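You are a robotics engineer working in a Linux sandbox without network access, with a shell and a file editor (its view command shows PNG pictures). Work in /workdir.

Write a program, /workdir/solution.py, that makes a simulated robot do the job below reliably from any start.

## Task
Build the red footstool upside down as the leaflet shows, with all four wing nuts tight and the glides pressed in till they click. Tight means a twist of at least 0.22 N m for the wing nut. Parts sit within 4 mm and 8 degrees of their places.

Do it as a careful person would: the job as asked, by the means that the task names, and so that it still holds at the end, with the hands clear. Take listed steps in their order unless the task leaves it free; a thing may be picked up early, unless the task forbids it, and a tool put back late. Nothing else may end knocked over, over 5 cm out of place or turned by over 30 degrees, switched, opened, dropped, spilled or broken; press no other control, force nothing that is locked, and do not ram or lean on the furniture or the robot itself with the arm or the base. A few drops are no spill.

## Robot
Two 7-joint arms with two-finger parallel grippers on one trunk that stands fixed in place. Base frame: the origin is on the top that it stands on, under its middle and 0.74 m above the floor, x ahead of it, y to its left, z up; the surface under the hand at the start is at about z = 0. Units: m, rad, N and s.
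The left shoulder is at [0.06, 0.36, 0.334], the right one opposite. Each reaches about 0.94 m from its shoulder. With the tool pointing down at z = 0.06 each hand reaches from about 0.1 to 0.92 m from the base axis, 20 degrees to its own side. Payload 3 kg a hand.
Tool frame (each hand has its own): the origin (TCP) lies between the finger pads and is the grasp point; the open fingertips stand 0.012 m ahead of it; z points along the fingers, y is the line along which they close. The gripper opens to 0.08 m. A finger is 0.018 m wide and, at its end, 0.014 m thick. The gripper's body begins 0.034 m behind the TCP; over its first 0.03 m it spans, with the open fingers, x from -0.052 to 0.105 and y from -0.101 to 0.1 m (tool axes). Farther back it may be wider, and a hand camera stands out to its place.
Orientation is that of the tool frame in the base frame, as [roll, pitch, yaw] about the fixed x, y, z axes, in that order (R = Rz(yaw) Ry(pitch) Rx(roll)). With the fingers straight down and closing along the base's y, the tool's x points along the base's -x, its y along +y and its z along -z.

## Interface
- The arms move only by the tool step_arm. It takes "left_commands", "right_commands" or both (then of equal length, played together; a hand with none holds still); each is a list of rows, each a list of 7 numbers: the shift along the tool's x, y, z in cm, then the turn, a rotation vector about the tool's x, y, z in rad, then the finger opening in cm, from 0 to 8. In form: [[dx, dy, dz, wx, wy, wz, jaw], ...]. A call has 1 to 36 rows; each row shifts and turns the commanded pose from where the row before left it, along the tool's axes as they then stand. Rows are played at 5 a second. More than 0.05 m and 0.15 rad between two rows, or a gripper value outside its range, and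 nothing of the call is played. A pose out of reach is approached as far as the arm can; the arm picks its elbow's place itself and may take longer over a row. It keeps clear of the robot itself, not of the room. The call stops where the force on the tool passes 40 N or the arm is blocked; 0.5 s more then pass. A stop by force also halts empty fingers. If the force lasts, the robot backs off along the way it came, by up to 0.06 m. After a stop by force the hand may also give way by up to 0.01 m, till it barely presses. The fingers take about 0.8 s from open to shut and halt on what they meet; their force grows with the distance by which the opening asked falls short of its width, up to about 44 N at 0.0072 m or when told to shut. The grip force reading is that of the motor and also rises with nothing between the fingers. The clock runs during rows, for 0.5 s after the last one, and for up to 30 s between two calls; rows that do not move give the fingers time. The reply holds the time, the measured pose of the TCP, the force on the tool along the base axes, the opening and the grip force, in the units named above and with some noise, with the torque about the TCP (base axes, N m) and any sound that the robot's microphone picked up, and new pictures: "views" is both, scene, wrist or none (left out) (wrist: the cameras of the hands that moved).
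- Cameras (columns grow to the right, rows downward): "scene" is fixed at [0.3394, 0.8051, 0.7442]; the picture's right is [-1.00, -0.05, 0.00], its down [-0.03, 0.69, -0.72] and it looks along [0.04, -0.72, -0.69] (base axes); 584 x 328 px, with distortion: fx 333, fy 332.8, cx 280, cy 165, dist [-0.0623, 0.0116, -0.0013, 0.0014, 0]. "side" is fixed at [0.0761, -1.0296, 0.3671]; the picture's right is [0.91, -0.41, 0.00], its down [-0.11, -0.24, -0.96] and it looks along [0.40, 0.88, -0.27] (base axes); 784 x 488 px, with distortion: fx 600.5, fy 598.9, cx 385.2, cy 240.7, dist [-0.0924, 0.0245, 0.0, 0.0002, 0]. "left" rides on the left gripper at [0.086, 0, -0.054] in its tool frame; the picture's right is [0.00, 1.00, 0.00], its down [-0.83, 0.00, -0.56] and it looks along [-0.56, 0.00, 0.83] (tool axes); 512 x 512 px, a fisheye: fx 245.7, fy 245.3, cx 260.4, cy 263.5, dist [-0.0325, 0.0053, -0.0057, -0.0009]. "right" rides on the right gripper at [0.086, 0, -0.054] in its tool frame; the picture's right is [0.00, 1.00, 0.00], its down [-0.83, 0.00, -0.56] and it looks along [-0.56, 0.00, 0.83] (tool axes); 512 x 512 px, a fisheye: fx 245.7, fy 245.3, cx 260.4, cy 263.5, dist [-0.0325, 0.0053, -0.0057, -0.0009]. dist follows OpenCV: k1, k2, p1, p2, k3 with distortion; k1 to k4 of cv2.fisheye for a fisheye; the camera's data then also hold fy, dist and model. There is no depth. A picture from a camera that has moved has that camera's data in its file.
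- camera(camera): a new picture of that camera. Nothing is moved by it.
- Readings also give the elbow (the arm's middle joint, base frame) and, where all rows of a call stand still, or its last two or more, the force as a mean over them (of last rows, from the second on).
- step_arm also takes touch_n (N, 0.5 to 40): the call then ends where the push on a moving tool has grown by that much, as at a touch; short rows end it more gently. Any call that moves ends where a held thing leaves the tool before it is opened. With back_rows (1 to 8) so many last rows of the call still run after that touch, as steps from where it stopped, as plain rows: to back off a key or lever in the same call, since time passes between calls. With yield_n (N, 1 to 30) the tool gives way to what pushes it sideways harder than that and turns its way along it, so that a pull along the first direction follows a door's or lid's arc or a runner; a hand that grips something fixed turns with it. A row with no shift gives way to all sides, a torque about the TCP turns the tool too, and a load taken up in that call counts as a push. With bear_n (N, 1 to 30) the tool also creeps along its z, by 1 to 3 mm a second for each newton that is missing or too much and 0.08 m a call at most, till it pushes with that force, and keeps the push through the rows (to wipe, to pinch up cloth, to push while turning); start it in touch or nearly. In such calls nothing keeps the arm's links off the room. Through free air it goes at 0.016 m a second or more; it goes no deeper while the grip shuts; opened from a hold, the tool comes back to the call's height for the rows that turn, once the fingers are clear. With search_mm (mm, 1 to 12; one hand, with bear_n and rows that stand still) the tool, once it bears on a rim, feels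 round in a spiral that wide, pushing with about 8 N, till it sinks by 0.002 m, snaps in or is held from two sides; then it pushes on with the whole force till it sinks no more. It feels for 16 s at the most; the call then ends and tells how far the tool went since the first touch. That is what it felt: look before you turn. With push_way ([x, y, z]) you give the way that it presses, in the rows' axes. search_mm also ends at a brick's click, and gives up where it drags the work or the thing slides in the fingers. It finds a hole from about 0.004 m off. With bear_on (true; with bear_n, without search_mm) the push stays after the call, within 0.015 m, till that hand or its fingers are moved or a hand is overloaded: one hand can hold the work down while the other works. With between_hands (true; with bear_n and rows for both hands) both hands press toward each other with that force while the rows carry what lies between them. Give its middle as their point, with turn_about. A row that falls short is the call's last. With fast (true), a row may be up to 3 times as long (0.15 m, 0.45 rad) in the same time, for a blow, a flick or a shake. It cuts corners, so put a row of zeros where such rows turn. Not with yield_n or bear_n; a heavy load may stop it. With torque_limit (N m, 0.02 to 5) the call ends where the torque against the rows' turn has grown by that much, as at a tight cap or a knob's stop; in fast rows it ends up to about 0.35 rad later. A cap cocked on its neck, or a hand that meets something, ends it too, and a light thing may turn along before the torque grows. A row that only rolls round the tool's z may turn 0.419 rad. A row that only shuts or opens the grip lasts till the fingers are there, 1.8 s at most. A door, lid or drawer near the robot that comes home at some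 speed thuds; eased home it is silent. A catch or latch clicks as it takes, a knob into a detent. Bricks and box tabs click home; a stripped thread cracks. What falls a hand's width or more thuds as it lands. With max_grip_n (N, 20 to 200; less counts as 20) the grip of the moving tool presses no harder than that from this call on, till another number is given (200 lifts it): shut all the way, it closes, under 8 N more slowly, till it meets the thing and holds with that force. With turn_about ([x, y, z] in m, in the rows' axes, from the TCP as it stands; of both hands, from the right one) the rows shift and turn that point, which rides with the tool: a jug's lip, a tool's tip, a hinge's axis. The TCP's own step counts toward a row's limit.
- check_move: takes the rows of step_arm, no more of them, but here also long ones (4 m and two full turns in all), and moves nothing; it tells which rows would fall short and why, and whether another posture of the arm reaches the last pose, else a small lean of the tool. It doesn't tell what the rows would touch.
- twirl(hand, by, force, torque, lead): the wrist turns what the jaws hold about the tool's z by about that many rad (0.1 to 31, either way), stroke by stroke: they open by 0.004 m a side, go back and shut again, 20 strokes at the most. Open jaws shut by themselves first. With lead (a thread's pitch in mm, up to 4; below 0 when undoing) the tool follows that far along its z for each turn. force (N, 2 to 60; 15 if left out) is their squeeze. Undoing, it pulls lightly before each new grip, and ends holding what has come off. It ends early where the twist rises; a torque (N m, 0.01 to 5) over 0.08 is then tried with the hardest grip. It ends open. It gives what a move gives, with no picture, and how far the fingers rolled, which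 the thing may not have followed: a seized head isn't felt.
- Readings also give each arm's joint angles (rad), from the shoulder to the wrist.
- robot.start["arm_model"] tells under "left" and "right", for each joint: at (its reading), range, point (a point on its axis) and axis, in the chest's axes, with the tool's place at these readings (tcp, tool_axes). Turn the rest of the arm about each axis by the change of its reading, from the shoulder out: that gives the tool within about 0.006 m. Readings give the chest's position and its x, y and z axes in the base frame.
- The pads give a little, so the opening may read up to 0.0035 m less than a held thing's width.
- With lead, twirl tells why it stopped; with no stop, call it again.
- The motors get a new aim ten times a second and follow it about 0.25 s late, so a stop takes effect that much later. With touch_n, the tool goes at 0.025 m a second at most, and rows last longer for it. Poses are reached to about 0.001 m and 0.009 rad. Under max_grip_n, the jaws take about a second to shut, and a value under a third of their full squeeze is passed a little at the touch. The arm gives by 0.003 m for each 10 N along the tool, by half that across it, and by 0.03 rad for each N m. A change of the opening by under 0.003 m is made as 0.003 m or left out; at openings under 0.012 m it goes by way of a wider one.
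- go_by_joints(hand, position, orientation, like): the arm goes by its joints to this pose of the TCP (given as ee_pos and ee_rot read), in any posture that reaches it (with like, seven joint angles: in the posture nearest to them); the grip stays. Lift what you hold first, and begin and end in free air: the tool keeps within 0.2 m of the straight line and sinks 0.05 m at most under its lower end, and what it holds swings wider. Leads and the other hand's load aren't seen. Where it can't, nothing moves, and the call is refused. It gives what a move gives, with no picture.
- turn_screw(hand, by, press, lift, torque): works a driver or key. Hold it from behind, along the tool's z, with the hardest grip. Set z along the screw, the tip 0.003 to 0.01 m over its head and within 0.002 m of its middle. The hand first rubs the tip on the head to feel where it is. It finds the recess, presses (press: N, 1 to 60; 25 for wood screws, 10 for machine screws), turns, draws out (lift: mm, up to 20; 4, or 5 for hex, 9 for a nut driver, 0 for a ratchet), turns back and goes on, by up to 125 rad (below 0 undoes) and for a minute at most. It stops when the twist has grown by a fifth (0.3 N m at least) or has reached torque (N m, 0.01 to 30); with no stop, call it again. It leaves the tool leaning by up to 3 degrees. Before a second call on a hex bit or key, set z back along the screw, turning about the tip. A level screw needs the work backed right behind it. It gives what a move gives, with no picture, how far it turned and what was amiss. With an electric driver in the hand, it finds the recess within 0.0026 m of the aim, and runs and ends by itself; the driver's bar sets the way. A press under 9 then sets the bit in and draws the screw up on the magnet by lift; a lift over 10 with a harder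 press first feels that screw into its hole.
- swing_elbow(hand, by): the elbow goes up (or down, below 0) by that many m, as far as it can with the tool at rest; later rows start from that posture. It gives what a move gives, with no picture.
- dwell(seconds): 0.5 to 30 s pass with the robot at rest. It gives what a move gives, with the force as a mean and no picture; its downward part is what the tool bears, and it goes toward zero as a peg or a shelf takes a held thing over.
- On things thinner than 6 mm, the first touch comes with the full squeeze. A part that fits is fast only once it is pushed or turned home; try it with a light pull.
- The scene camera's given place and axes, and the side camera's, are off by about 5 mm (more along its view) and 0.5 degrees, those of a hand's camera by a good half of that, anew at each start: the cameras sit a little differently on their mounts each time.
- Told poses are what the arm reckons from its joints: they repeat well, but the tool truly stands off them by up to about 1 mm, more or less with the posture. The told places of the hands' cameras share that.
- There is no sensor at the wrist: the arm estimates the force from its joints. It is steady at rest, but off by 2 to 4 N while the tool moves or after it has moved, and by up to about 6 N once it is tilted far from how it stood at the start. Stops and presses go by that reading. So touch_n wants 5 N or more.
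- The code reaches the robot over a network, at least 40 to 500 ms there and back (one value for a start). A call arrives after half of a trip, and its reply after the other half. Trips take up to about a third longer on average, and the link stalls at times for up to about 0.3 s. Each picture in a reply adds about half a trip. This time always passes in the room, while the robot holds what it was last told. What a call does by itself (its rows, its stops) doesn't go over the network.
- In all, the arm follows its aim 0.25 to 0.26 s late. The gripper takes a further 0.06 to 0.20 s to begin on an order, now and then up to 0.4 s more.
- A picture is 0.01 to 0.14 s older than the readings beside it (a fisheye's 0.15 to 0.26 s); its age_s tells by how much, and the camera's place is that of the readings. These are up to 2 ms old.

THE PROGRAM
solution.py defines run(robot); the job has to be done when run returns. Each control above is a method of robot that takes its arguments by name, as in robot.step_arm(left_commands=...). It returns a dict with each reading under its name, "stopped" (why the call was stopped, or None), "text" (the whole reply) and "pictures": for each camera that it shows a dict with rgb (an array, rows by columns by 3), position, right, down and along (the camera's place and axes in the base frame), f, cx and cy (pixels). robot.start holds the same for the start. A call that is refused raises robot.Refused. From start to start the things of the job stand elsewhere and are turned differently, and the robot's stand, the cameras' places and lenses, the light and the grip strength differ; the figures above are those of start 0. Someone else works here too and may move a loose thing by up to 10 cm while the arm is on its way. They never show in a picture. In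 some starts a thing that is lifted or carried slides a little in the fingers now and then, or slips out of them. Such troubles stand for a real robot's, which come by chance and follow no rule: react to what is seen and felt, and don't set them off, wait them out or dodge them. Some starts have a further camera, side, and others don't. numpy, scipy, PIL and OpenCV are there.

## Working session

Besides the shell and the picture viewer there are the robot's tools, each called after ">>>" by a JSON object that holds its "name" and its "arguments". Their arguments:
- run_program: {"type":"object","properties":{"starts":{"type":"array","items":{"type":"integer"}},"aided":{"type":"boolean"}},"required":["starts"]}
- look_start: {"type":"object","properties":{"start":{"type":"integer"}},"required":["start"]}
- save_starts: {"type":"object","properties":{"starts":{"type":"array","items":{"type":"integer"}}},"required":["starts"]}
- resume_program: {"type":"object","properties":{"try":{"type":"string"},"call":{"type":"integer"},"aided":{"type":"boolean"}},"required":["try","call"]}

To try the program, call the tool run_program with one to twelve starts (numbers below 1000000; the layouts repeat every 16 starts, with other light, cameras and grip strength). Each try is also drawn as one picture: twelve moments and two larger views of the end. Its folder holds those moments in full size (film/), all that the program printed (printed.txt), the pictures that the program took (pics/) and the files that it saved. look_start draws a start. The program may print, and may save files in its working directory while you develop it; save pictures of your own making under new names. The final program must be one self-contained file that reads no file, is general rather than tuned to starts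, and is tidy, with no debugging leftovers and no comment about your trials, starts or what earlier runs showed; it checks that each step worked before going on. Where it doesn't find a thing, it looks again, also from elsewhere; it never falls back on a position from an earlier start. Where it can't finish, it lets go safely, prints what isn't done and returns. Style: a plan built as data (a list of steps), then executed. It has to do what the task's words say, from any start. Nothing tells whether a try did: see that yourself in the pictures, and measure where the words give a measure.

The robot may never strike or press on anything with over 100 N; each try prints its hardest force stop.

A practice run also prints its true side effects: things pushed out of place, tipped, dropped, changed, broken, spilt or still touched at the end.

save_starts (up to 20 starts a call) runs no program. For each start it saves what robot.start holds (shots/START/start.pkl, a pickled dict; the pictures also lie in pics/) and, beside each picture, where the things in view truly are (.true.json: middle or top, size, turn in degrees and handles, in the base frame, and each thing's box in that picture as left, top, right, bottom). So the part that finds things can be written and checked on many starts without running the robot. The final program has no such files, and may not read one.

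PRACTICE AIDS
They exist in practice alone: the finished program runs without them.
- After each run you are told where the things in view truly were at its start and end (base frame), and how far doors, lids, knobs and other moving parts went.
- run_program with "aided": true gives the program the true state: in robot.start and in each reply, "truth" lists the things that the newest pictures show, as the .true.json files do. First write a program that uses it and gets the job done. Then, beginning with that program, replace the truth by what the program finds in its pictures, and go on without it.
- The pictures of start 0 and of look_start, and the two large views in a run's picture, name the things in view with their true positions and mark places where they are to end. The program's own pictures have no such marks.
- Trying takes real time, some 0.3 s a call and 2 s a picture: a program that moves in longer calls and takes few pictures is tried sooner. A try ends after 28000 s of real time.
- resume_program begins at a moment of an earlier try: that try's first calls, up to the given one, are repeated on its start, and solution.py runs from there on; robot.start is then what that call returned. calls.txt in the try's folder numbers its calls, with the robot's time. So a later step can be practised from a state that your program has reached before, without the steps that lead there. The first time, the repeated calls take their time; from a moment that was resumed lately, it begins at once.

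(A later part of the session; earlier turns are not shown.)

```bash
cd /workdir; ls; wc -l src/*; cat build.sh; cat src/80_job.py
```

```text
__pycache__
build.sh
data
dev
log.txt
pics
runs
shots
solution.py
src
src_old_0920
src_old_1010
src_old_1030
src_old_1350
src_old_1500
src_old_1530
src_old_1630_fingerpush
src_old_1800
src_old_1851
start0
    91 src/00_head.py
   100 src/10_kin.py
   234 src/20_shapes.py
   116 src/25_parts.py
   200 src/30_room.py
   279 src/40_view.py
   271 src/45_find.py
   132 src/50_arm.py
   222 src/60_plan.py
   202 src/70_shop.py
    30 src/75_seats.py
    63 src/78_rake.py
   400 src/80_job.py
   186 src/85_nuts.py
    53 src/90_plan.py
  2579 total
#!/bin/bash
# build.sh [tail.py] : concatenates src/*.py (+ harness + tail) into solution.py ; lib.py is the same without tail
cd /workdir; cat src/*.py > dev/lib.py
if [ -n "$1" ]; then cat dev/lib.py dev/harness.py "$@" > solution.py; else cp dev/lib.py solution.py; fi
python3 -m py_compile solution.py


# ---------------------------------------------------------------- taking parts and setting them in

HOPS = np.concatenate([np.zeros((2, 3)), ring(6)[[0, 3, 1, 4, 2, 5]] * 0.0013, ring(4) * 0.0025])
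PADS = np.array([(x, 0, z) for x in (-7, 0, 7) for z in (-8, 0, 9)]) * MM
SLIPS = [(slide, swing, 0.85) for slide in (0, 0.011, 0.022) for swing in (0, -0.27, 0.27)] \
    + [(0, side * swing, 0.5) for swing in (0.5, 0.75, 1, 1.25, 1.5) for side in (-1, 1)]  # and the score that makes each needless
STANDS = {shape: [UPRIGHT] + [resting(shape, Y, angle) for angle in angles] for shape, angles in (
    (LEG, ()), (LONG_RAIL, (90, -90)), (NOTCHED_RAIL, (90, -90)), (LONG_CLEAT, ()), (SHORT_CLEAT, ()), (NUT, ()), (GLIDE, (50, 90)))}


class Builder(Workplace):
    """Moves parts from the table into the stool."""

    def __init__(self, robot):
        super().__init__(robot)
        self.mishaps, self.clicked, self.upset = [], set(), False

    def target(self, seat):
        return (self.built[seat.base] if seat.base else self.top).T @ seat.T

    def sits(self, body, seat):
        T = inv(self.target(seat)) @ twins(body)[0]
        return any(np.less(gap(T, turned(Z, a * DEG)), (0.004, 0.2)).all() for a in seat.turns)

    def spots(self, body, any_rest=False):
        """Sites where a part may be set down to be taken anew: on free stretches of the table, a nut also on a leg."""
        shape, skyline = body.shape, Skyline([b for b in self.bodies + self.fixed if b is not self.active.held], self.arms)
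        rests = RESTS.get(shape, [UPRIGHT] + LYING)
        present = min(rests, key=lambda rest: norm(rest[2, :3] - twins(body)[0][2, :3]))
        rests = [(rest, 0.6 * (rest is not UPRIGHT)) for rest in STANDS[shape]]
        rests += [(present, 0.6)] * (any_rest and not any(np.allclose(present, rest) for rest in STANDS[shape]))
        if any_rest and body is self.active.held:  # at a pinch it is let go just as it hangs
            hanging = hand_down((0, 0, 0)) @ self.active.in_hand
            rests.append((raised(hanging, 0.002 - apply(hand_down((0, 0, 0)), self.active.solids.corners)[:, 2].min()), 8))
        xs, ys = np.arange(0.16, 0.62, 0.02), np.arange(self.ends[0] + 0.14, self.ends[1] - 0.14, 0.02)
        places, sites = np.stack(np.meshgrid(xs, ys, [0]), -1).reshape(-1, 3), []
        tall, low = skyline.distances(0.04), skyline.distances(0.003)
        worth = np.minimum(tall, 2 * low).clip(max=0.15)[skyline.cells(places)] - 0.08 * np.abs(places[:, 1])
        for _ in range(5):
            place, cramped = places[worth.argmax()], 0.15 - tall[skyline.cells(places[worth.argmax()])].clip(max=0.15)
            worth[norm(places - place) < 0.15] = -2
            for (rest, cost), yaw in itertools.product(rests, ROUND):
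                T = laid(shape, rest, place, yaw)
                if low[skyline.cells(apply(T, shape.cloud))].min() > 0.015:
                    sites += [Site(T, drop=drop, cost=cost + drop / 0.012 + 20 * cramped * any_rest)
                              for drop in ((0, 0.006, 0.012, 0.018) if shape is GLIDE else (0, 0.003))]
        if shape is NUT and not any_rest:
            sites += [Site(self.built[seat].T @ seat_pose(0, 0, LEG_TOP, yaw), cost=0.4) for seat in LEG_SEATS for yaw in ROUND]
        return sites

    def planner(self, parts, bodies=None):
        return Planner({arm: self.room(arm, bodies) for arm in self.arms}, self.active, parts, self.mishaps)

    def choose(self, seats):
        """The next move towards one of the seats; parts that lie awkwardly go first, while there is most room."""
        shape = seats[0].shape
        goals = [Site(self.target(seat) @ turned(Z, a * DEG), seat.high, drop, 10 * drop, seat=seat)
                 for seat in seats for a in seat.turns for drop in seat.drops]
        bodies = [self.active.held] if self.active.held else self.loose(shape)
        misplaced = [b for b in bodies if any(overlap(b, Body(shape, goal.T)) > 0.05 for goal in goals)]
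        awkward = [b for b in bodies if twins(b)[0][2, 2] < 0.9]
        for group in [misplaced] if misplaced else [awkward, [b for b in bodies if b not in awkward]]:
            move = group and self.planner(group).best(goals, lambda: self.spots(group[0]))
            if move:
                return move
        return None

    def see(self, body, views):
        """Fits a loose part anew, which has to be about where it was."""
        free, others = ON_TABLE if on_table(body) else leeway(1.5, 1.5), [b for b in self.things if b is not body]
        seen = slid(self.refit(body, views, free, 3 * free), views, others, 3 * free)
        if seen.score < 0.32:
            self.lose(body)
            raise Trouble(f'the {body.shape.name} is not where it was')
        if body.shape is LEG:
            turn_to_slots(seen, views, others, bias=0.5)
        body.T, body.score = seen.T, seen.score

    def see_held(self, arm, view, carried=True):
        """Measures how the part sits in the fingers, where it may have slid and swung if it was carried; tells whether that is known."""
        shape, others = arm.held.shape, [b for b in self.things if b is not arm.held]
        if len(Trace(arm.held, view, others, 0)) < 8:  # a leg hides it
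            return True
        wide, down = leeway((4, 0.4, 4), (0.7, 5, 1.5), arm.T), unit(-arm.T[2, :3] * (1, 0, 1))
        best = self.refit(arm.held, [view], leeway((1.5, 0.4, 1), (0.7, 1.5, 1.5), arm.T), wide)
        best.score += 0.1
        if shape is NUT:  # the jaws turn its wings
            guesses = [(arm.in_hand @ turned(Z, angle * DEG), 0.85) for angle in range(-48, 49, 8)]
        else:
            guesses = [(turned(Y, swing) @ pose(down * slide) @ arm.in_hand, enough) for slide, swing, enough in SLIPS]
        for in_hand, enough in guesses if carried and shape is not GLIDE else ():
            if best.score < enough and (shape is NUT or shape.solids.distance(apply(inv(in_hand), PADS)).min() < 0):
                seen = fit(Body(shape, arm.T @ in_hand), [view], others, wide)
                inside = -hand_solids(arm.width).nearest(apply(inv(arm.T) @ seen.T, shape.cloud))
                if seen.score > max(best.score, 0.95 - enough) and inside < (0.002 if shape is NUT else 0.006):
                    best = seen
        arm.held.score = best.score
        if best.score > 0.25:
            arm.held.T, arm.in_hand = best.T, inv(arm.T) @ best.T
        return best.score > 0.33 or shape is GLIDE

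    def draw_off(self, arm):
        """Draws the held part off an arm's base, on which it would catch as it is lifted."""
        points, bases = apply(arm.held.T, arm.held.shape.cloud) * (1, 1, 0), [a.chain.shoulder * (1, 1, 0) for a in self.arms]
        out = np.concatenate([points - points.clip(base - 0.08 * X, base) for base in bases])
        out = out[norm(out).argmin()]
        for clear in (0.1, 0.092, 0.084):
            T = pose(unit(out) * (clear - norm(out)) + 0.004 * Z) @ arm.aim
            if norm(out) < clear - 0.006 and self.room(arm).shaft(T, HOVER, arm.solids) < np.inf:
                arm.feel(T)
                break

    def take(self, move):
        """Takes a part and lifts it; tells False, with nothing done, where it stands too far from where it was thought to."""
        arm, grasp, site = move.arm, move.grasp, move.start.site
        body, site.body.T = site.body, site.T
        arm.fingers(grasp.width + SPARE)
        self.travel(arm, move.start.posture)
        for high in (0.03, 0):
            self.see(body, [self.look(arm)])
            if np.greater(gap(body.T @ grasp.T, site.T @ grasp.T), (0.006, 0.15)).any():
                self.mishaps.append(site.T @ grasp.T)
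                arm.rise()
                return False
            arm.feel(raised(body.T @ grasp.T, high))
        arm.fingers(0)
        if arm.empty or not 0.6 * (HUB_LOW * MM if body.shape is NUT else grasp.width) < arm.width < grasp.width + 0.004:
            raise Trouble(f'the fingers missed the {body.shape.name}')
        arm.held, arm.in_hand = body, inv(grasp.T)
        self.draw_off(arm)
        arm.rise()
        if not self.see_held(arm, self.look(arm)):
            arm.move(raised(arm.aim, (site.T @ grasp.T - arm.aim)[2, 3]), 0.02, touch_n=8)
            self.leave(arm, site.T)
            raise Trouble(f'the {body.shape.name} did not sit in the fingers as it should')
        return True

    def carry(self, move, finish):
        """Takes the part, unless it is held, and finishes the move; the end at which that goes wrong is dearer from then on."""
        arm, stop = move.arm, move.start
        try:
            if arm.held or self.take(move):
                stop = move.goal
                finish(move)
        except Trouble:
            if stop is move.start or not arm.empty:
                self.mishaps.append(stop.site.T @ move.grasp.T)
            raise

    def leave(self, arm, T):
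        """Lets go of the held part, withdraws, and looks whether it stays in this pose."""
        body = arm.held
        arm.let_go()
        body.T = T
        arm.rise()
        return body, self.look(arm)

    def set_down(self, move):
        arm, site = move.arm, move.goal.site
        self.travel(arm, move.goal.posture)
        known = self.see_held(arm, self.look(arm))
        goal = site.T @ inv(arm.in_hand)
        if known:
            arm.feel(raised(goal, site.drop + 0.008))
        arm.move(raised(goal, site.drop or -0.002), 0.006 if known else 0.015, touch_n=6 if known else 10)
        body, view = self.leave(arm, site.T)
        self.see(body, [view])

    def put_aside(self, body):
        """Takes a part, unless one is held already, and sets it down in the open."""
        body = self.active.held or body
        spots = self.spots(body, any_rest=True)
        move = spots and self.planner([body]).best(spots, list)
        if not move:
            raise NoRoom(f'the {body.shape.name} cannot be set aside')
        self.carry(move, self.set_down)

    def push(self, move):
        """Sets the held rake down behind a part and pushes that along, if the rake hangs as it should."""
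        arm, site = move.arm, move.goal.site
        self.travel(arm, move.goal.posture)
        known = self.see_held(arm, self.look(arm))
        goal = raised(site.T, site.drop) @ inv(arm.in_hand)
        if known and np.less(gap(goal, site.T @ move.grasp.T), (0.03, 0.15)).all():
            arm.reach(raised(goal, move.goal.high), 0.05)
            arm.feel(goal)
            arm.move(pose(site.slide) @ goal, 0.025, touch_n=20)
            arm.move(pose(unit(site.slide) * -0.004) @ arm.aim)
            arm.rise()
            site.pushed.T = site.result
        self.mishaps.append(site.T @ move.grasp.T)

    def rake(self, part):
        """Pushes a part towards the open with the end of a rail or a cleat, or brings that to where a hand can take it for this."""
        nook = Nook(self.planner([part]))
        options = [([b for b in self.loose(shape) if b is not part], list(nook.sites(shape))) for shape in RAKES]
        options = [(self.planner(rakes), sites, self.spots(rakes[0])) for rakes, sites in options if rakes and sites]
        move = min(filter(None, (planner.best(sites, list) for planner, sites, _ in options)), key=lambda move: move.cost, default=None) \
            or next(filter(None, (planner.best(sites, spots.copy) for planner, sites, spots in options[::-1])), None)
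        if not move:
            raise NoRoom(f'the {part.shape.name} cannot be raked out')
        self.carry(move, self.push if move.goal.site.pushed else self.set_down)
        if move.arm.held:
            self.put_aside(move.arm.held)
            self.review(part.middle)

    def loosen(self, part):
        """Takes a step towards getting a part into the open: sets it or a neighbour aside, or rakes it out."""
        gaps = {b: part.shape.solids.distance(apply(inv(part.T) @ b.T, b.shape.cloud)).min() for b in self.loose(*PARTS)} | {part: -1}
        ways = [(gaps[b], self.put_aside, b) for b in gaps if gaps[b] < 0.15] + [(0.04, self.rake, part)]
        for _, action, body in sorted(ways, key=lambda way: way[0]):
            with contextlib.suppress(NoRoom):
                return action(body)
            if self.active.held:
                break
        raise NoRoom(f'the {part.shape.name} is out of reach')

    def make_room(self, targets):
        """Moves those parts to the open that are shut in, or that the stool would shut in."""
        given_up = []
        for _ in range(16):
            bodies = [Body(seat.shape, self.target(seat)) for seat in LEG_SEATS + LONG_RAIL_SEATS + NOTCHED_RAIL_SEATS]
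            bodies += [b for b in self.bodies if b.shape not in PARTS]
            parts = (b for b in self.loose(*PARTS) if b not in given_up)
            part = self.active.held or next((b for b in parts if self.planner([b], bodies + [b]).ease() > 4), None)
            if not part:
                break
            try:
                self.loosen(part)
            except NoRoom:
                given_up.append(part)
        return targets[0]

    def see_base(self, seat, view, again=False):
        """Fits anew what a seat belongs to; where that has only just been done, the hand may shade it."""
        seen = self.see_top([view])
        if seat.base:
            leg = self.refit(self.built[seat.base], [view], leeway((1.5, 1.5, 0.7), (0.7, 0.7, 1)))
            if leg.score > 0.4:
                self.built[seat.base].T, seen = leg.T, True
        if not seen and not again:
            raise Trouble('the stool is not where it was')

    def push_in(self, arm, goal, seat, drop):
        """Lowers the held part into its seat by feel; tells whether it went in."""
        for force in (8, 20):
            arm.move(raised(goal, drop or -0.002 - force / 3000), 0.008, touch_n=force)
            high = arm.T[2, 3] - goal[2, 3]
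            if seat.shape is NUT:
                arm.move(raised(arm.aim, 0.007), 0.005, touch_n=7)
                return arm.T[2, 3] - goal[2, 3] - high < 0.003 and abs(high) < 0.006
            if high < drop + 0.003 or high > seat.stages[-1] - 0.003:
                break
        return high < drop + 0.003

    def wiggle_in(self, arm, goal, seat, stage):
        """Circles a long part down past an edge, on which it would swing unfelt; tells whether both its ends are in."""
        circle = [pose(way * 0.002) @ raised(goal, stage + 0.0025 - k * 0.0002) for k, way in enumerate(np.tile(ring(6), (5, 1)))]
        arm.play(circle + [raised(goal, stage - h) for h in (0.004, 0.005, 0.006)], touch_n=14)
        known = self.see_held(arm, self.look(arm), carried=False)
        ends = apply(inv(self.target(seat)) @ twins(arm.held)[0], np.outer((-1, 1), X * seat.shape.cloud[:, 0].max()))
        return known and ends[:, 2].max() < stage - 0.0025

    def insert(self, move):
        """Brings the held part into a seat, unless what is seen on the way calls for another plan."""
        arm, site, seat = move.arm, move.goal.site, move.goal.site.seat
        turn, stages, hops = inv(self.target(seat)) @ site.T, list(seat.stages), list(HOPS)

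        def sight(again=True):
            view = self.look(arm)
            if not self.see_held(arm, view):
                raise Trouble(f'the {seat.shape.name} is not to be seen in the fingers')
            self.see_base(seat, view, again)
            return aim()

        def aim():
            return pose(hops[0]) @ self.target(seat) @ turn @ inv(arm.in_hand)

        def astray(goal, leeway):
            return np.greater(gap(goal, site.T @ move.grasp.T), leeway).any()

        self.travel(arm, move.goal.posture)
        goal, clicks = sight(again=False), arm.clicks
        if astray(goal, (0.005, 0.08)):
            return
        arm.reach(raised(goal, move.goal.high + site.drop))
        arm.feel(raised(goal, stages[0] + 0.008))
        goal = sight()
        while stages:
            if astray(goal, (0.008, 0.15)):
                return arm.rise()
            arm.feel(raised(goal, stages[0] + 0.004))
            passed = seat.shape not in LONG_PARTS or self.wiggle_in(arm, goal, seat, stages[0])
            if passed and (len(stages) > 1 or self.push_in(arm, aim(), seat, site.drop)):
                goal, stages = aim(), stages[1:]
                continue
            arm.reach(raised(goal, stages[0] + 0.005), 0.03)
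            if len(hops) == 1:
                arm.rise()
                self.put_aside(arm.held)
                raise Trouble(f'the {seat.shape.name} does not go in')
            hops.pop(0)
            goal = sight()
        self.clicked |= {seat} if arm.clicks > clicks else set()
        body, view = self.leave(arm, self.target(seat) @ turn)
        self.see_base(seat, view, again=True)
        body.T = self.target(seat) @ turn
        self.see_seated(body, seat, view)

    def see_seated(self, body, seat, view):
        """Fits a part that was left in a seat; where one view does not show it there, more are taken."""
        if seat.shape is GLIDE:
            near_side = body.middle + unit((view.T[:3, 3] - body.middle) * (1, 1, 0)) * 0.007 + Z * 0.0055
            there = likeness('pale', view.read(view.project(near_side + ring(8) * 0.003))).mean() > 0.6
        else:
            leeways = [leeway((1, 1, 0.2), (0.3, 0.3, 1.5))] + [leeway((2, 2, 10), (4, 4, 2))] * (seat.shape in LONG_PARTS)
            seen = self.refit(body, [view], *leeways)
            if seat.shape is not NUT and not (seen.score > 0.45 and self.sits(seen, seat)):
                seen = self.refit(body, [view] + self.look_around(body.middle), *leeways)
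            body.T, there = seen.T, seen.score > 0.42 or seat.shape is NUT
        if not there:
            self.lose(body)
            raise Trouble(f'the {seat.shape.name} is not to be seen in its place')

    def set_in(self, seats):
        """Fills one of the seats, and gives that seat once its part has been seen in it."""
        shape = seats[0].shape
        for attempt in range(10):
            if self.active.held and self.active.held.shape is not shape:
                self.put_aside(self.active.held)
            if not self.active.held:
                for body, seat in itertools.product(self.loose(shape), seats):
                    if self.sits(body, seat):
                        self.built[seat] = body
                        return seat
                if self.lacks(shape) and not (attempt and self.loose(shape)):
                    self.find(shape, 3 if self.loose(shape) else 8)
                    continue
            if not self.loose(shape):
                raise Trouble(f'no {shape.name} is to be seen')
            move = self.choose(seats)
            if not move:
                self.loosen(self.active.held or self.loose(shape)[attempt % len(self.loose(shape))])
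            else:
                self.carry(move, self.insert if move.goal.site.seat else self.set_down)
        raise Trouble(f'the {shape.name} does not get to its place')

    def see_slots(self, leg, views):
        """Makes sure of the sides on which a leg has its slots, with more views where these leave a doubt."""
        if turn_to_slots(copy.copy(leg), views, [b for b in self.things if b is not leg]) < 0.6:
            views = views + self.look_around(leg.middle)
        turn_to_slots(leg, views, self.things, bias=0.1)

    def check_slots(self, groups):
        """Looks whether each leg has its slots inward, and sets it in anew where it has not."""
        for seat in groups[0]:
            if seat not in self.built:
                self.set_in([seat])
        views = self.look_around(self.top.middle)
        for seat in groups[0]:
            self.see_slots(self.built[seat], views)
            if not self.sits(self.built[seat], seat):
                del self.built[seat]
                raise Trouble('a leg has its slots the wrong way')
        return groups[0]

    def lay_out(self, shapes):
        """Finds the top and the parts."""
        views = self.survey()
        for shape in PARTS:
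            self.find(shape, 2)
        for leg in self.loose(LEG):
            self.see_slots(leg, views)
        return shapes[0]

    def recover(self):
        """After trouble: frees the hand, withdraws it, and looks what has become of the things around it."""
        arm, self.upset = self.active, False
        place = arm.T[:3, 3]
        if arm.held and arm.empty:
            self.lose(arm.held)
            arm.held = None
        elif arm.width > arm.opening + 0.002 and not arm.held:
            arm.let_go()
        if arm.ceiling > place[2] + 0.01:
            self.mishaps.append(arm.aim)
        arm.rise()
        if arm.held and not self.see_held(arm, self.look(arm)):
            self.put_aside(arm.held)
        if self.bodies:
            self.review(place)

    def stand_back(self, postures):
        """Sets down what a hand still holds, and parks both arms."""
        if self.active.held:
            self.put_aside(self.active.held)
        self.travel(self.active, postures[0])
        return postures[0]
```

```bash
cd /workdir; cat src/85_nuts.py src/90_plan.py dev/tail.py
```

```text
# ---------------------------------------------------------------- work with an empty hand: the wing nuts and the glides

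TIGHT = 0.37       # N m as the arm reckons it, well above what is asked for
CLUTCH = 27        # N; jaws that shut on the wings with this force stall at about AMPLE
AMPLE = 0.48       # N m at which a stroke ends
STIFFNESS = 0.008  # N m for each degree that a nut turns once it bears
# Ways to take the wings, above the hub or on it: the tool's height (mm) and pitch, and how far the wings lag behind
# the jaws when these are shut and may lag when they are open (degrees).
BITES = [(25, 0, 0, 54), (18, 0, 27, 54), (19, 10, 25, 51), (19, -10, 25, 51), (20, 20, 23, 45), (21, 30, 21, 39)]


class Chore(NamedTuple):
    """A way to work on a part that has been set in: its cost, the fingers' opening, and the tool's poses."""
    cost: float
    opening: float
    poses: list


def orbit(centre, yaw, pitch):
    """Twelve tool poses that take the shut fingertips clockwise round an upright axis, while the hand sways above them."""
    level, out = hand_down(centre, yaw), []
    for way in apply(turned(Z, 15 * DEG), ring(12)):
        aside = np.sign(way) * (0.009, 0.014, 0) + 0.0098 * way
        out.append(level @ pose(aside, np.cross(Z, aside) / 0.16) @ turned(Y, pitch) @ pose(-0.012 * Z))
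    return out


def cranks(foot):
    return [Chore(abs(pitch) / 30, 0, orbit(foot + Z * (0.011 + abs(pitch) * 1e-4), yaw * DEG, pitch * DEG))
            for yaw in range(0, 360, 6) for pitch in (0, 10, 20, -15)]


def strokes(foot, wings, twist):
    """Turns of the hand that drive the wings on from this twist: the jaws shut on them from ahead, and then sweep on."""
    out = []
    for (height, pitch, lag, most), ahead, half, sweep in itertools.product(BITES, range(6, 79, 3), (0, 180), (0, 12, 24, 36)):
        by_tips = ahead > most
        shut = 0 if by_tips else ahead - lag
        if shut + sweep > 4 and twist + shut * STIFFNESS < AMPLE + 0.2 and not (by_tips and pitch):
            poses = [hand_down(foot + Z * height * MM, wings + (half - ahead - k) * DEG, pitch * DEG) for k in range(0, sweep + 1, 12)]
            short = max(0, AMPLE + 0.05 - twist - (shut + sweep) * STIFFNESS)
            cost = abs(pitch) / 60 + ramp(np.abs(ahead - 30), 15, 30) + 7 * short + by_tips * (2 + ahead / 40)
            out.append(Chore(cost, 0.042, poses))
    return out


def presses(head):
    """Poses in which the lowest edge of the shut fingertips lies on a point."""
    return [Chore(abs(pitch) / 25, 0, [hand_down(head, yaw * DEG, pitch * DEG) @ at(7 * np.sign(pitch), 0, -12)])
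            for yaw in range(0, 360, 15) for pitch in (0, 15, -15, 30, -30, 45)]


class Fitter(Builder):
    """Tightens and presses home what has been set in."""

    def prepare(self, chores, seat):
        """Picks a cheap chore on the part in a seat that a hand has room for, and brings that hand above its first pose."""
        rooms, best, touched = {arm: self.room(arm) for arm in self.arms}, (np.inf,), [self.built[seat]]
        low = [b for b in self.bodies if b.shape is not LEG] + touched
        for chore in sorted(chores, key=lambda c: c.cost):
            if chore.cost + 0.3 > best[0]:
                break
            solids, first, room = hand_solids(chore.opening), chore.poses[0], rooms[self.active]
            if any(room.around_tool(T, solids, touched) < 0.003 for T in chore.poses[::-1]):
                continue
            from_legs = min(room.around_tool(T, solids, low) for T in chore.poses)
            cost = chore.cost + 3 * max(0, 1 - from_legs / 0.012) ** 2 + room.shaft(first, seat.high, solids, touched)
            for arm, room in rooms.items() if cost < best[0] else ():
                strain, q = room.posture(first, seat.high, solids, arm.q)
                total = cost + strain + 0.4 * (arm is not self.active) + sum(np.less(gap(first, T), (0.05, 0.3)).all() for T in self.mishaps)
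                if total < best[0] and room.along(q, [raised(first, seat.high / 2)] + chore.poses, solids) > 0.002:
                    best = total, arm, chore, q
        if len(best) == 1:
            raise NoRoom(f'no hand has room at the {seat.shape.name}')
        _, arm, chore, q = best
        arm.fingers(chore.opening)
        self.travel(arm, q)
        return arm, chore

    def foot(self, seat):
        """Where a wing nut stands once it is tight."""
        return apply(self.target(seat), Z * (CAUGHT + CLEAT_FOOT + CLEAT_RISE - LOW_STUD) * MM)

    def see_nut(self, seat, views):
        """Fits how far a wing nut is on its stud, and how its wings stand."""
        nut = self.built[seat]
        others, T = [b for b in self.things if b is not nut], self.target(seat)
        T = raised(T, np.clip(nut.T[2, 3], self.foot(seat)[2], T[2, 3]) - T[2, 3])
        seen = max((fit(Body(NUT, T @ turned(Z, a * DEG)), views, others, leeway((0.6, 0.6, 2), (0.5, 0.5, 8)))
                    for a in range(0, 180, 20)), key=lambda b: b.score)
        nut.T, nut.score = seen.T, seen.score

    def close_in(self, arm, seat, poses, foot):
        """Comes down close over poses that were planned for a nut's foot, and gives them for where that is now."""
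        views = [self.look(arm)]
        self.see_base(seat, views[0])
        arm.reach(raised(pose(self.foot(seat) - foot) @ poses[0], arm.aim[2, 3] - poses[0][2, 3]))
        arm.feel(raised(pose(self.foot(seat) - foot) @ poses[0], 0.04))
        views.append(self.look(arm))
        self.see_base(seat, views[1], again=True)
        self.see_nut(seat, views)
        return [pose(self.foot(seat) - foot) @ T for T in poses]

    def draw_back(self, arm, seat):
        """Withdraws from a wing nut, and looks at it on the way."""
        arm.reach(raised(arm.aim, 0.055), 0.05)
        views = [self.look(arm)]
        arm.rise()
        views.append(self.look(arm))
        self.see_top(views)
        self.see_nut(seat, views)

    def spin_down(self, seat):
        """Spins a wing nut down its stud with the fingertips, till it stalls twice at one place."""
        foot = self.foot(seat)
        arm, chore = self.prepare(cranks(foot), seat)
        poses = self.close_in(arm, seat, chore.poses, foot)
        ways = unit(np.array([apply(T, 0.012 * Z) for T in poses]) - self.foot(seat))
        k, stalls = np.abs(ways @ self.built[seat].T[:3, 0]).argmin(), 0
        arm.feel(raised(poses[k], 0.03))
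        arm.feel(poses[k])
        for _ in range(10):
            stopped = arm.play([poses[(k + j) % 12] for j in range(1, 5 if stalls else 37)], touch_n=10)['stopped']
            k, stalls = np.argmin([gap(T, arm.aim)[0] for T in poses]) - bool(stopped), stalls + 1 if stopped else 0
            if stopped:
                arm.move(poses[k], 0.03)
            if stalls == 2:
                self.built[seat].T[2, 3] = self.foot(seat)[2]
                return self.draw_back(arm, seat)
        raise Trouble('the wing nut does not come down')

    @staticmethod
    def twist(arm, T, count):
        """The torque about the upright at this pose, as the mean of so many readings."""
        return np.mean([arm.play([T] * 3)[arm.hand + '_ft_torque'][2] for _ in range(count)])

    def stroke(self, seat, before):
        """Turns a wing nut on by its wings, till it is tight or there is no more room; gives the twist that it took."""
        foot = self.foot(seat)
        arm, chore = self.prepare(strokes(foot, yaw_of(self.built[seat].T), before), seat)
        poses = self.close_in(arm, seat, chore.poses, foot)
        wings = yaw_of(self.built[seat].T)
        arm.feel(poses[0])
        idle, force, twists = self.twist(arm, poses[0], 2), arm.force, [0]
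        arm.fingers(0, CLUTCH)
        for T in poses[:1] + [between(A, B, s) for A, B in zip(poses, poses[1:]) for s in (1 / 3, 2 / 3, 1)]:
            twists.append(self.twist(arm, T, 1) - idle)
            if np.mean(twists[-2:]) > AMPLE or norm((arm.force - force)[:2]) > 9:
                break
            if (0.0055 if T[2, 3] > foot[2] + 0.023 else 0.016) < arm.width < 0.022 and twists[-1] > 0.2:  # the jaws stall
                arm.play([T] * 3, max_grip_n=CLUTCH * np.clip(AMPLE / twists[-1], 1, 1.5))
                break
        loaded = self.twist(arm, T, 4)
        arm.fingers(chore.opening)
        twist = loaded - self.twist(arm, T, 4)
        self.draw_back(arm, seat)
        if wrap(wings - yaw_of(self.built[seat].T) - 60 * DEG, np.pi) < -57 * DEG:
            self.mishaps.append(poses[0])
        return twist

    def tighten(self, seats):
        seat, twist = seats[0], 0
        for attempt in range(9):
            if attempt % 3 == 0 and twist < 0.1:
                self.spin_down(seat)
            twist = self.stroke(seat, max(twist, 0.05))
            if twist > TIGHT:
                return seat
        raise Trouble('the wing nut does not get tight')

    def press(self, seats):
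        """Presses a glide home with the shut fingertips, unless it has clicked already."""
        seat = seats[0]
        if seat not in self.clicked:
            head = apply(self.target(seat), Z * GLIDE_TOP * MM)
            arm, chore = self.prepare(presses(head), seat)
            self.see_base(seat, self.look(arm))
            goal, clicks = pose(apply(self.target(seat), Z * GLIDE_TOP * MM) - head) @ chore.poses[0], arm.clicks
            arm.feel(raised(goal, 0.01))
            arm.move(raised(goal, -0.016), 0.006, touch_n=30)
            arm.rise()
            if arm.clicks == clicks:
                raise Trouble('the glide did not click')
        return seat


# ---------------------------------------------------------------- the plan

class Step(NamedTuple):
    """Its action does the work at one of the targets that are left, checks it, and gives that target."""
    words: str
    action: object
    targets: list
    needed: bool = True


PLAN = [
    Step('find the top and the parts', Fitter.lay_out, [TOP]),
    Step('move parts that would get shut in', Fitter.make_room, [TOP], needed=False),
    Step('set the legs into the sockets, slots inward', Fitter.set_in, LEG_SEATS),
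    Step('look whether the slots face inward', Fitter.check_slots, [LEG_SEATS]),
    Step('slide the long rails into the slots', Fitter.set_in, LONG_RAIL_SEATS),
    Step('slide the notched rails into the slots, notch up', Fitter.set_in, NOTCHED_RAIL_SEATS),
    Step('lay the long cleat over its studs', Fitter.set_in, LONG_CLEAT_SEATS),
    Step('lay the short cleat over its studs', Fitter.set_in, SHORT_CLEAT_SEATS),
    Step('start the wing nuts on the studs', Fitter.set_in, NUT_SEATS),
    Step('tighten the wing nuts', Fitter.tighten, NUT_SEATS),
    Step('set the glides into the legs', Fitter.set_in, GLIDE_SEATS),
    Step('press the glides till they click', Fitter.press, GLIDE_SEATS),
]
LAST_STEP = Step('take the hands clear', Fitter.stand_back, [PARKED])
PATIENCE = 8  # how much trouble one step may meet


def carry_out(shop, step):
    """Does a step, with a new start after each trouble; tells whether it is done."""
    left = list(step.targets)
    for _ in range(len(left) + PATIENCE):
        try:
            if shop.upset:
                shop.recover()
            done = step.action(shop, left)
            left = [target for target in left if target is not done]
        except Trouble as trouble:
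            print(f'{step.words}: {trouble}')
            shop.upset = True
        if not left:
            return True
    return False


def run(robot):
    shop = Fitter(robot)
    undone = list(itertools.dropwhile(lambda step: carry_out(shop, step) or not step.needed, PLAN))
    if not carry_out(shop, LAST_STEP):
        undone.append(LAST_STEP)
    print('Not done: ' + '; '.join(step.words for step in undone) if undone else 'The footstool is built.')

def run(robot):
    dev_run(robot)
```

```bash
cd /workdir; cat dev/lg.sh; cat dev/vv.py | head -40; grep -nE "^(!!|-- (loosen|rake|aside|review|choose)|== saved)|UNSURE|SLID" runs/039_start111/log.txt | tail -40
```

```text
#!/bin/bash
# compact log: lg.sh RUN [from_call [to_call]]   (env V=1 keeps force/torque and look rows)
python3 - "$@" <<'PY'
import sys,re,glob,os
f=glob.glob(f'/workdir/runs/{sys.argv[1]}*/log.txt')[0]; a=int(sys.argv[2]) if len(sys.argv)>2 else 0; b=int(sys.argv[3]) if len(sys.argv)>3 else 1e9
call=0; V=os.environ.get('V')
for l in open(f):
    m=re.match(r'#(\d+)',l); call=int(m[1]) if m else call
    if not a<=call<=b: continue
    l=re.sub(r'step_ar (right|left_)=|\|? ?stops so far.*','',l.rstrip()); l=re.sub(r'(touch=\d+)\.\d+',r'\1',l); l=re.sub(r' +',' ',l).replace('[ ','[').replace(' ]',']').replace('views=wrist','V').replace('go_by_j','J')
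    l=re.sub(r'stopped in row (\d+) \((right|left) hand\):',r'row\1',l); l=re.sub(r'(\d)\.(?=[ \]])',r'\1',l)
    if l.startswith((' refit',' held',' nut',' found')): l=re.sub(r'(\.\d)\d(?=[ \]])',lambda m:m[1],l.split(' at ')[1]).join([l.split(' at ')[0].replace('score ','')+' ',''])
    if not V:
        l=re.sub(r' M \[.*?\]','',l); l=re.sub(r' g[\d.]+','',l)
        if ' V ' in l: l=l.split(' ')[0]+' V'
        f3=re.search(r' F \[(.*?)\]',l)
        if f3 and max(abs(float(x)) for x in f3[1].split())<5: l=l.replace(f3[0],'')
    print(l[:230])
PY
import sys; sys.path.insert(0,'/workdir/dev')
from dv import *
BY={s.name:s for s in vars(lib).values() if isinstance(s,Shape)}
def loadv(run,call,lenses=None):
    import glob
    d,shift,gains,width,hand,bodies=pickle.load(open(glob.glob(f'/workdir/runs/{run}*/v{call}.pkl')[0],'rb'))
    v=View.__new__(View); vars(v).update(d); v.lens=Lens(shift,gains) if lenses is None else lenses.setdefault(hand,Lens(shift,gains))
    v.hand=Solids(p for p in hand_solids(width).pieces if p[0][0,3]<0.03).moved(v.tool); v.develop(); v.side=hand; v.width=width
    bs=[Body(BY[n],T) for n,T,h,b in bodies]
    for b,(n,T,h,bu) in zip(bs,bodies): b.held,b.built=h,bu
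    return v,bs
if __name__=='__main__':
    # vv.py run zoom overlay(0/1) calls...   (call or call:x:y:size crop)
    run,zoom,ov=sys.argv[1],float(sys.argv[2]),int(sys.argv[3]); ims=[]
    for c in sys.argv[4:]:
        c=c.split(':'); v,bs=loadv(run,c[0]); z=zoom if len(c)==1 else zoom*512/int(c[3])
        im=draw(v,bs if ov else [],zoom=z)
        if len(c)>1: x,y,s=(int(float(k)*z) for k in c[1:]); im=im[max(0,y-s//2):y+s//2,max(0,x-s//2):x+s//2]
        cv2.putText(im,c[0],(3,14),0,0.5,(255,255,0)); ims.append(im)
    mont(ims,'/workdir/pics/tmp.png',min(len(ims),3 if len(ims)!=4 else 2))
815:-- aside glide: l1.6 x0 z26 p-20 w24 from [ 36. -75.  -0.] SPOT tilt0 to [540. 240.   0.] (0.4s)
833:  SLID [ 2.47  0.19 -2.44] [ 0.04 -1.25 -0.06] score 0.70
848:-- choose wing nut: l3.5 x0 z18 p40 w14 from [ 76. -60.  -0.] to [ 294. -175.  122.] (2.6s)
884:== saved s8_4 at call 579, cpu 279 t1394 mem 621
949:== saved s9_1 at call 626, cpu 290 t1514 mem 621
1084:== saved s9_2 at call 721, cpu 321 t1736 mem 621
1155:== saved s9_3 at call 771, cpu 329 t1857 mem 621
1439:== saved s9_4 at call 958, cpu 363 t2226 mem 621
1440:-- choose glide: r3.5 x-4 z25 p-70 w24 d4 from [300. 154.  12.] to [ 362. -229.  222.] (0.4s)
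1476:== saved s10_1 at call 982, cpu 368 t2271 mem 621
1477:-- choose glide: r0.5 x0 z24 p-0 w24 d4 from [ 599. -580.    0.] to [370. -11. 222.] (0.5s)
1511:== saved s10_2 at call 1004, cpu 372 t2310 mem 621
1512:-- choose glide: r1.0 x0 z24 p-0 w24 d4 from [458. -74.   0.] to [220.  -5. 222.] (0.4s)
1527:  SLID [ 1.56  0.45 -2.33] [ 0.2  -0.89  0.01] score 0.72
1548:== saved s10_3 at call 1027, cpu 376 t2352 mem 621
1549:-- choose glide: l1.3 x0 z24 p-0 w24 d4 from [540. 242.   0.] to [ 213. -225.  222.] (0.4s)
1585:== saved s10_4 at call 1051, cpu 380 t2399 mem 621
1595:== saved s11_1 at call 1057, cpu 381 t2413 mem 621
1604:== saved s11_2 at call 1062, cpu 382 t2430 mem 621
1615:!! TROUBLE the glide did not click < run dev_run carry_out action press
1616:-- review [ 364.6 -228.7  291.5]
1634:!! TROUBLE the glide did not click < run dev_run carry_out action press
1635:-- review [ 363.7 -228.7  291.8]
1654:!! TROUBLE the glide did not click < run dev_run carry_out action press
1655:-- review [ 364.4 -231.   291. ]
1673:!! TROUBLE the glide did not click < run dev_run carry_out action press
1674:-- review [ 364.3 -229.6  291.5]
1692:!! TROUBLE the glide did not click < run dev_run carry_out action press
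1693:-- review [ 364.2 -229.8  292.5]
1712:!! TROUBLE the glide did not click < run dev_run carry_out action press
1713:-- review [ 365.1 -230.4  291.2]
1731:!! TROUBLE the glide did not click < run dev_run carry_out action press
1732:-- review [ 364.2 -230.5  292.3]
1750:!! TROUBLE the glide did not click < run dev_run carry_out action press
1751:-- review [ 363.5 -230.1  291.8]
1769:!! TROUBLE the glide did not click < run dev_run carry_out action press
1770:-- review [ 364.3 -229.8  292.1]
1787:!! TROUBLE the glide did not click < run dev_run carry_out action press
1788:== saved failed at call 1178, cpu 415 t2700 mem 621
1789:-- review [ 364.3 -230.6  291.7]
```

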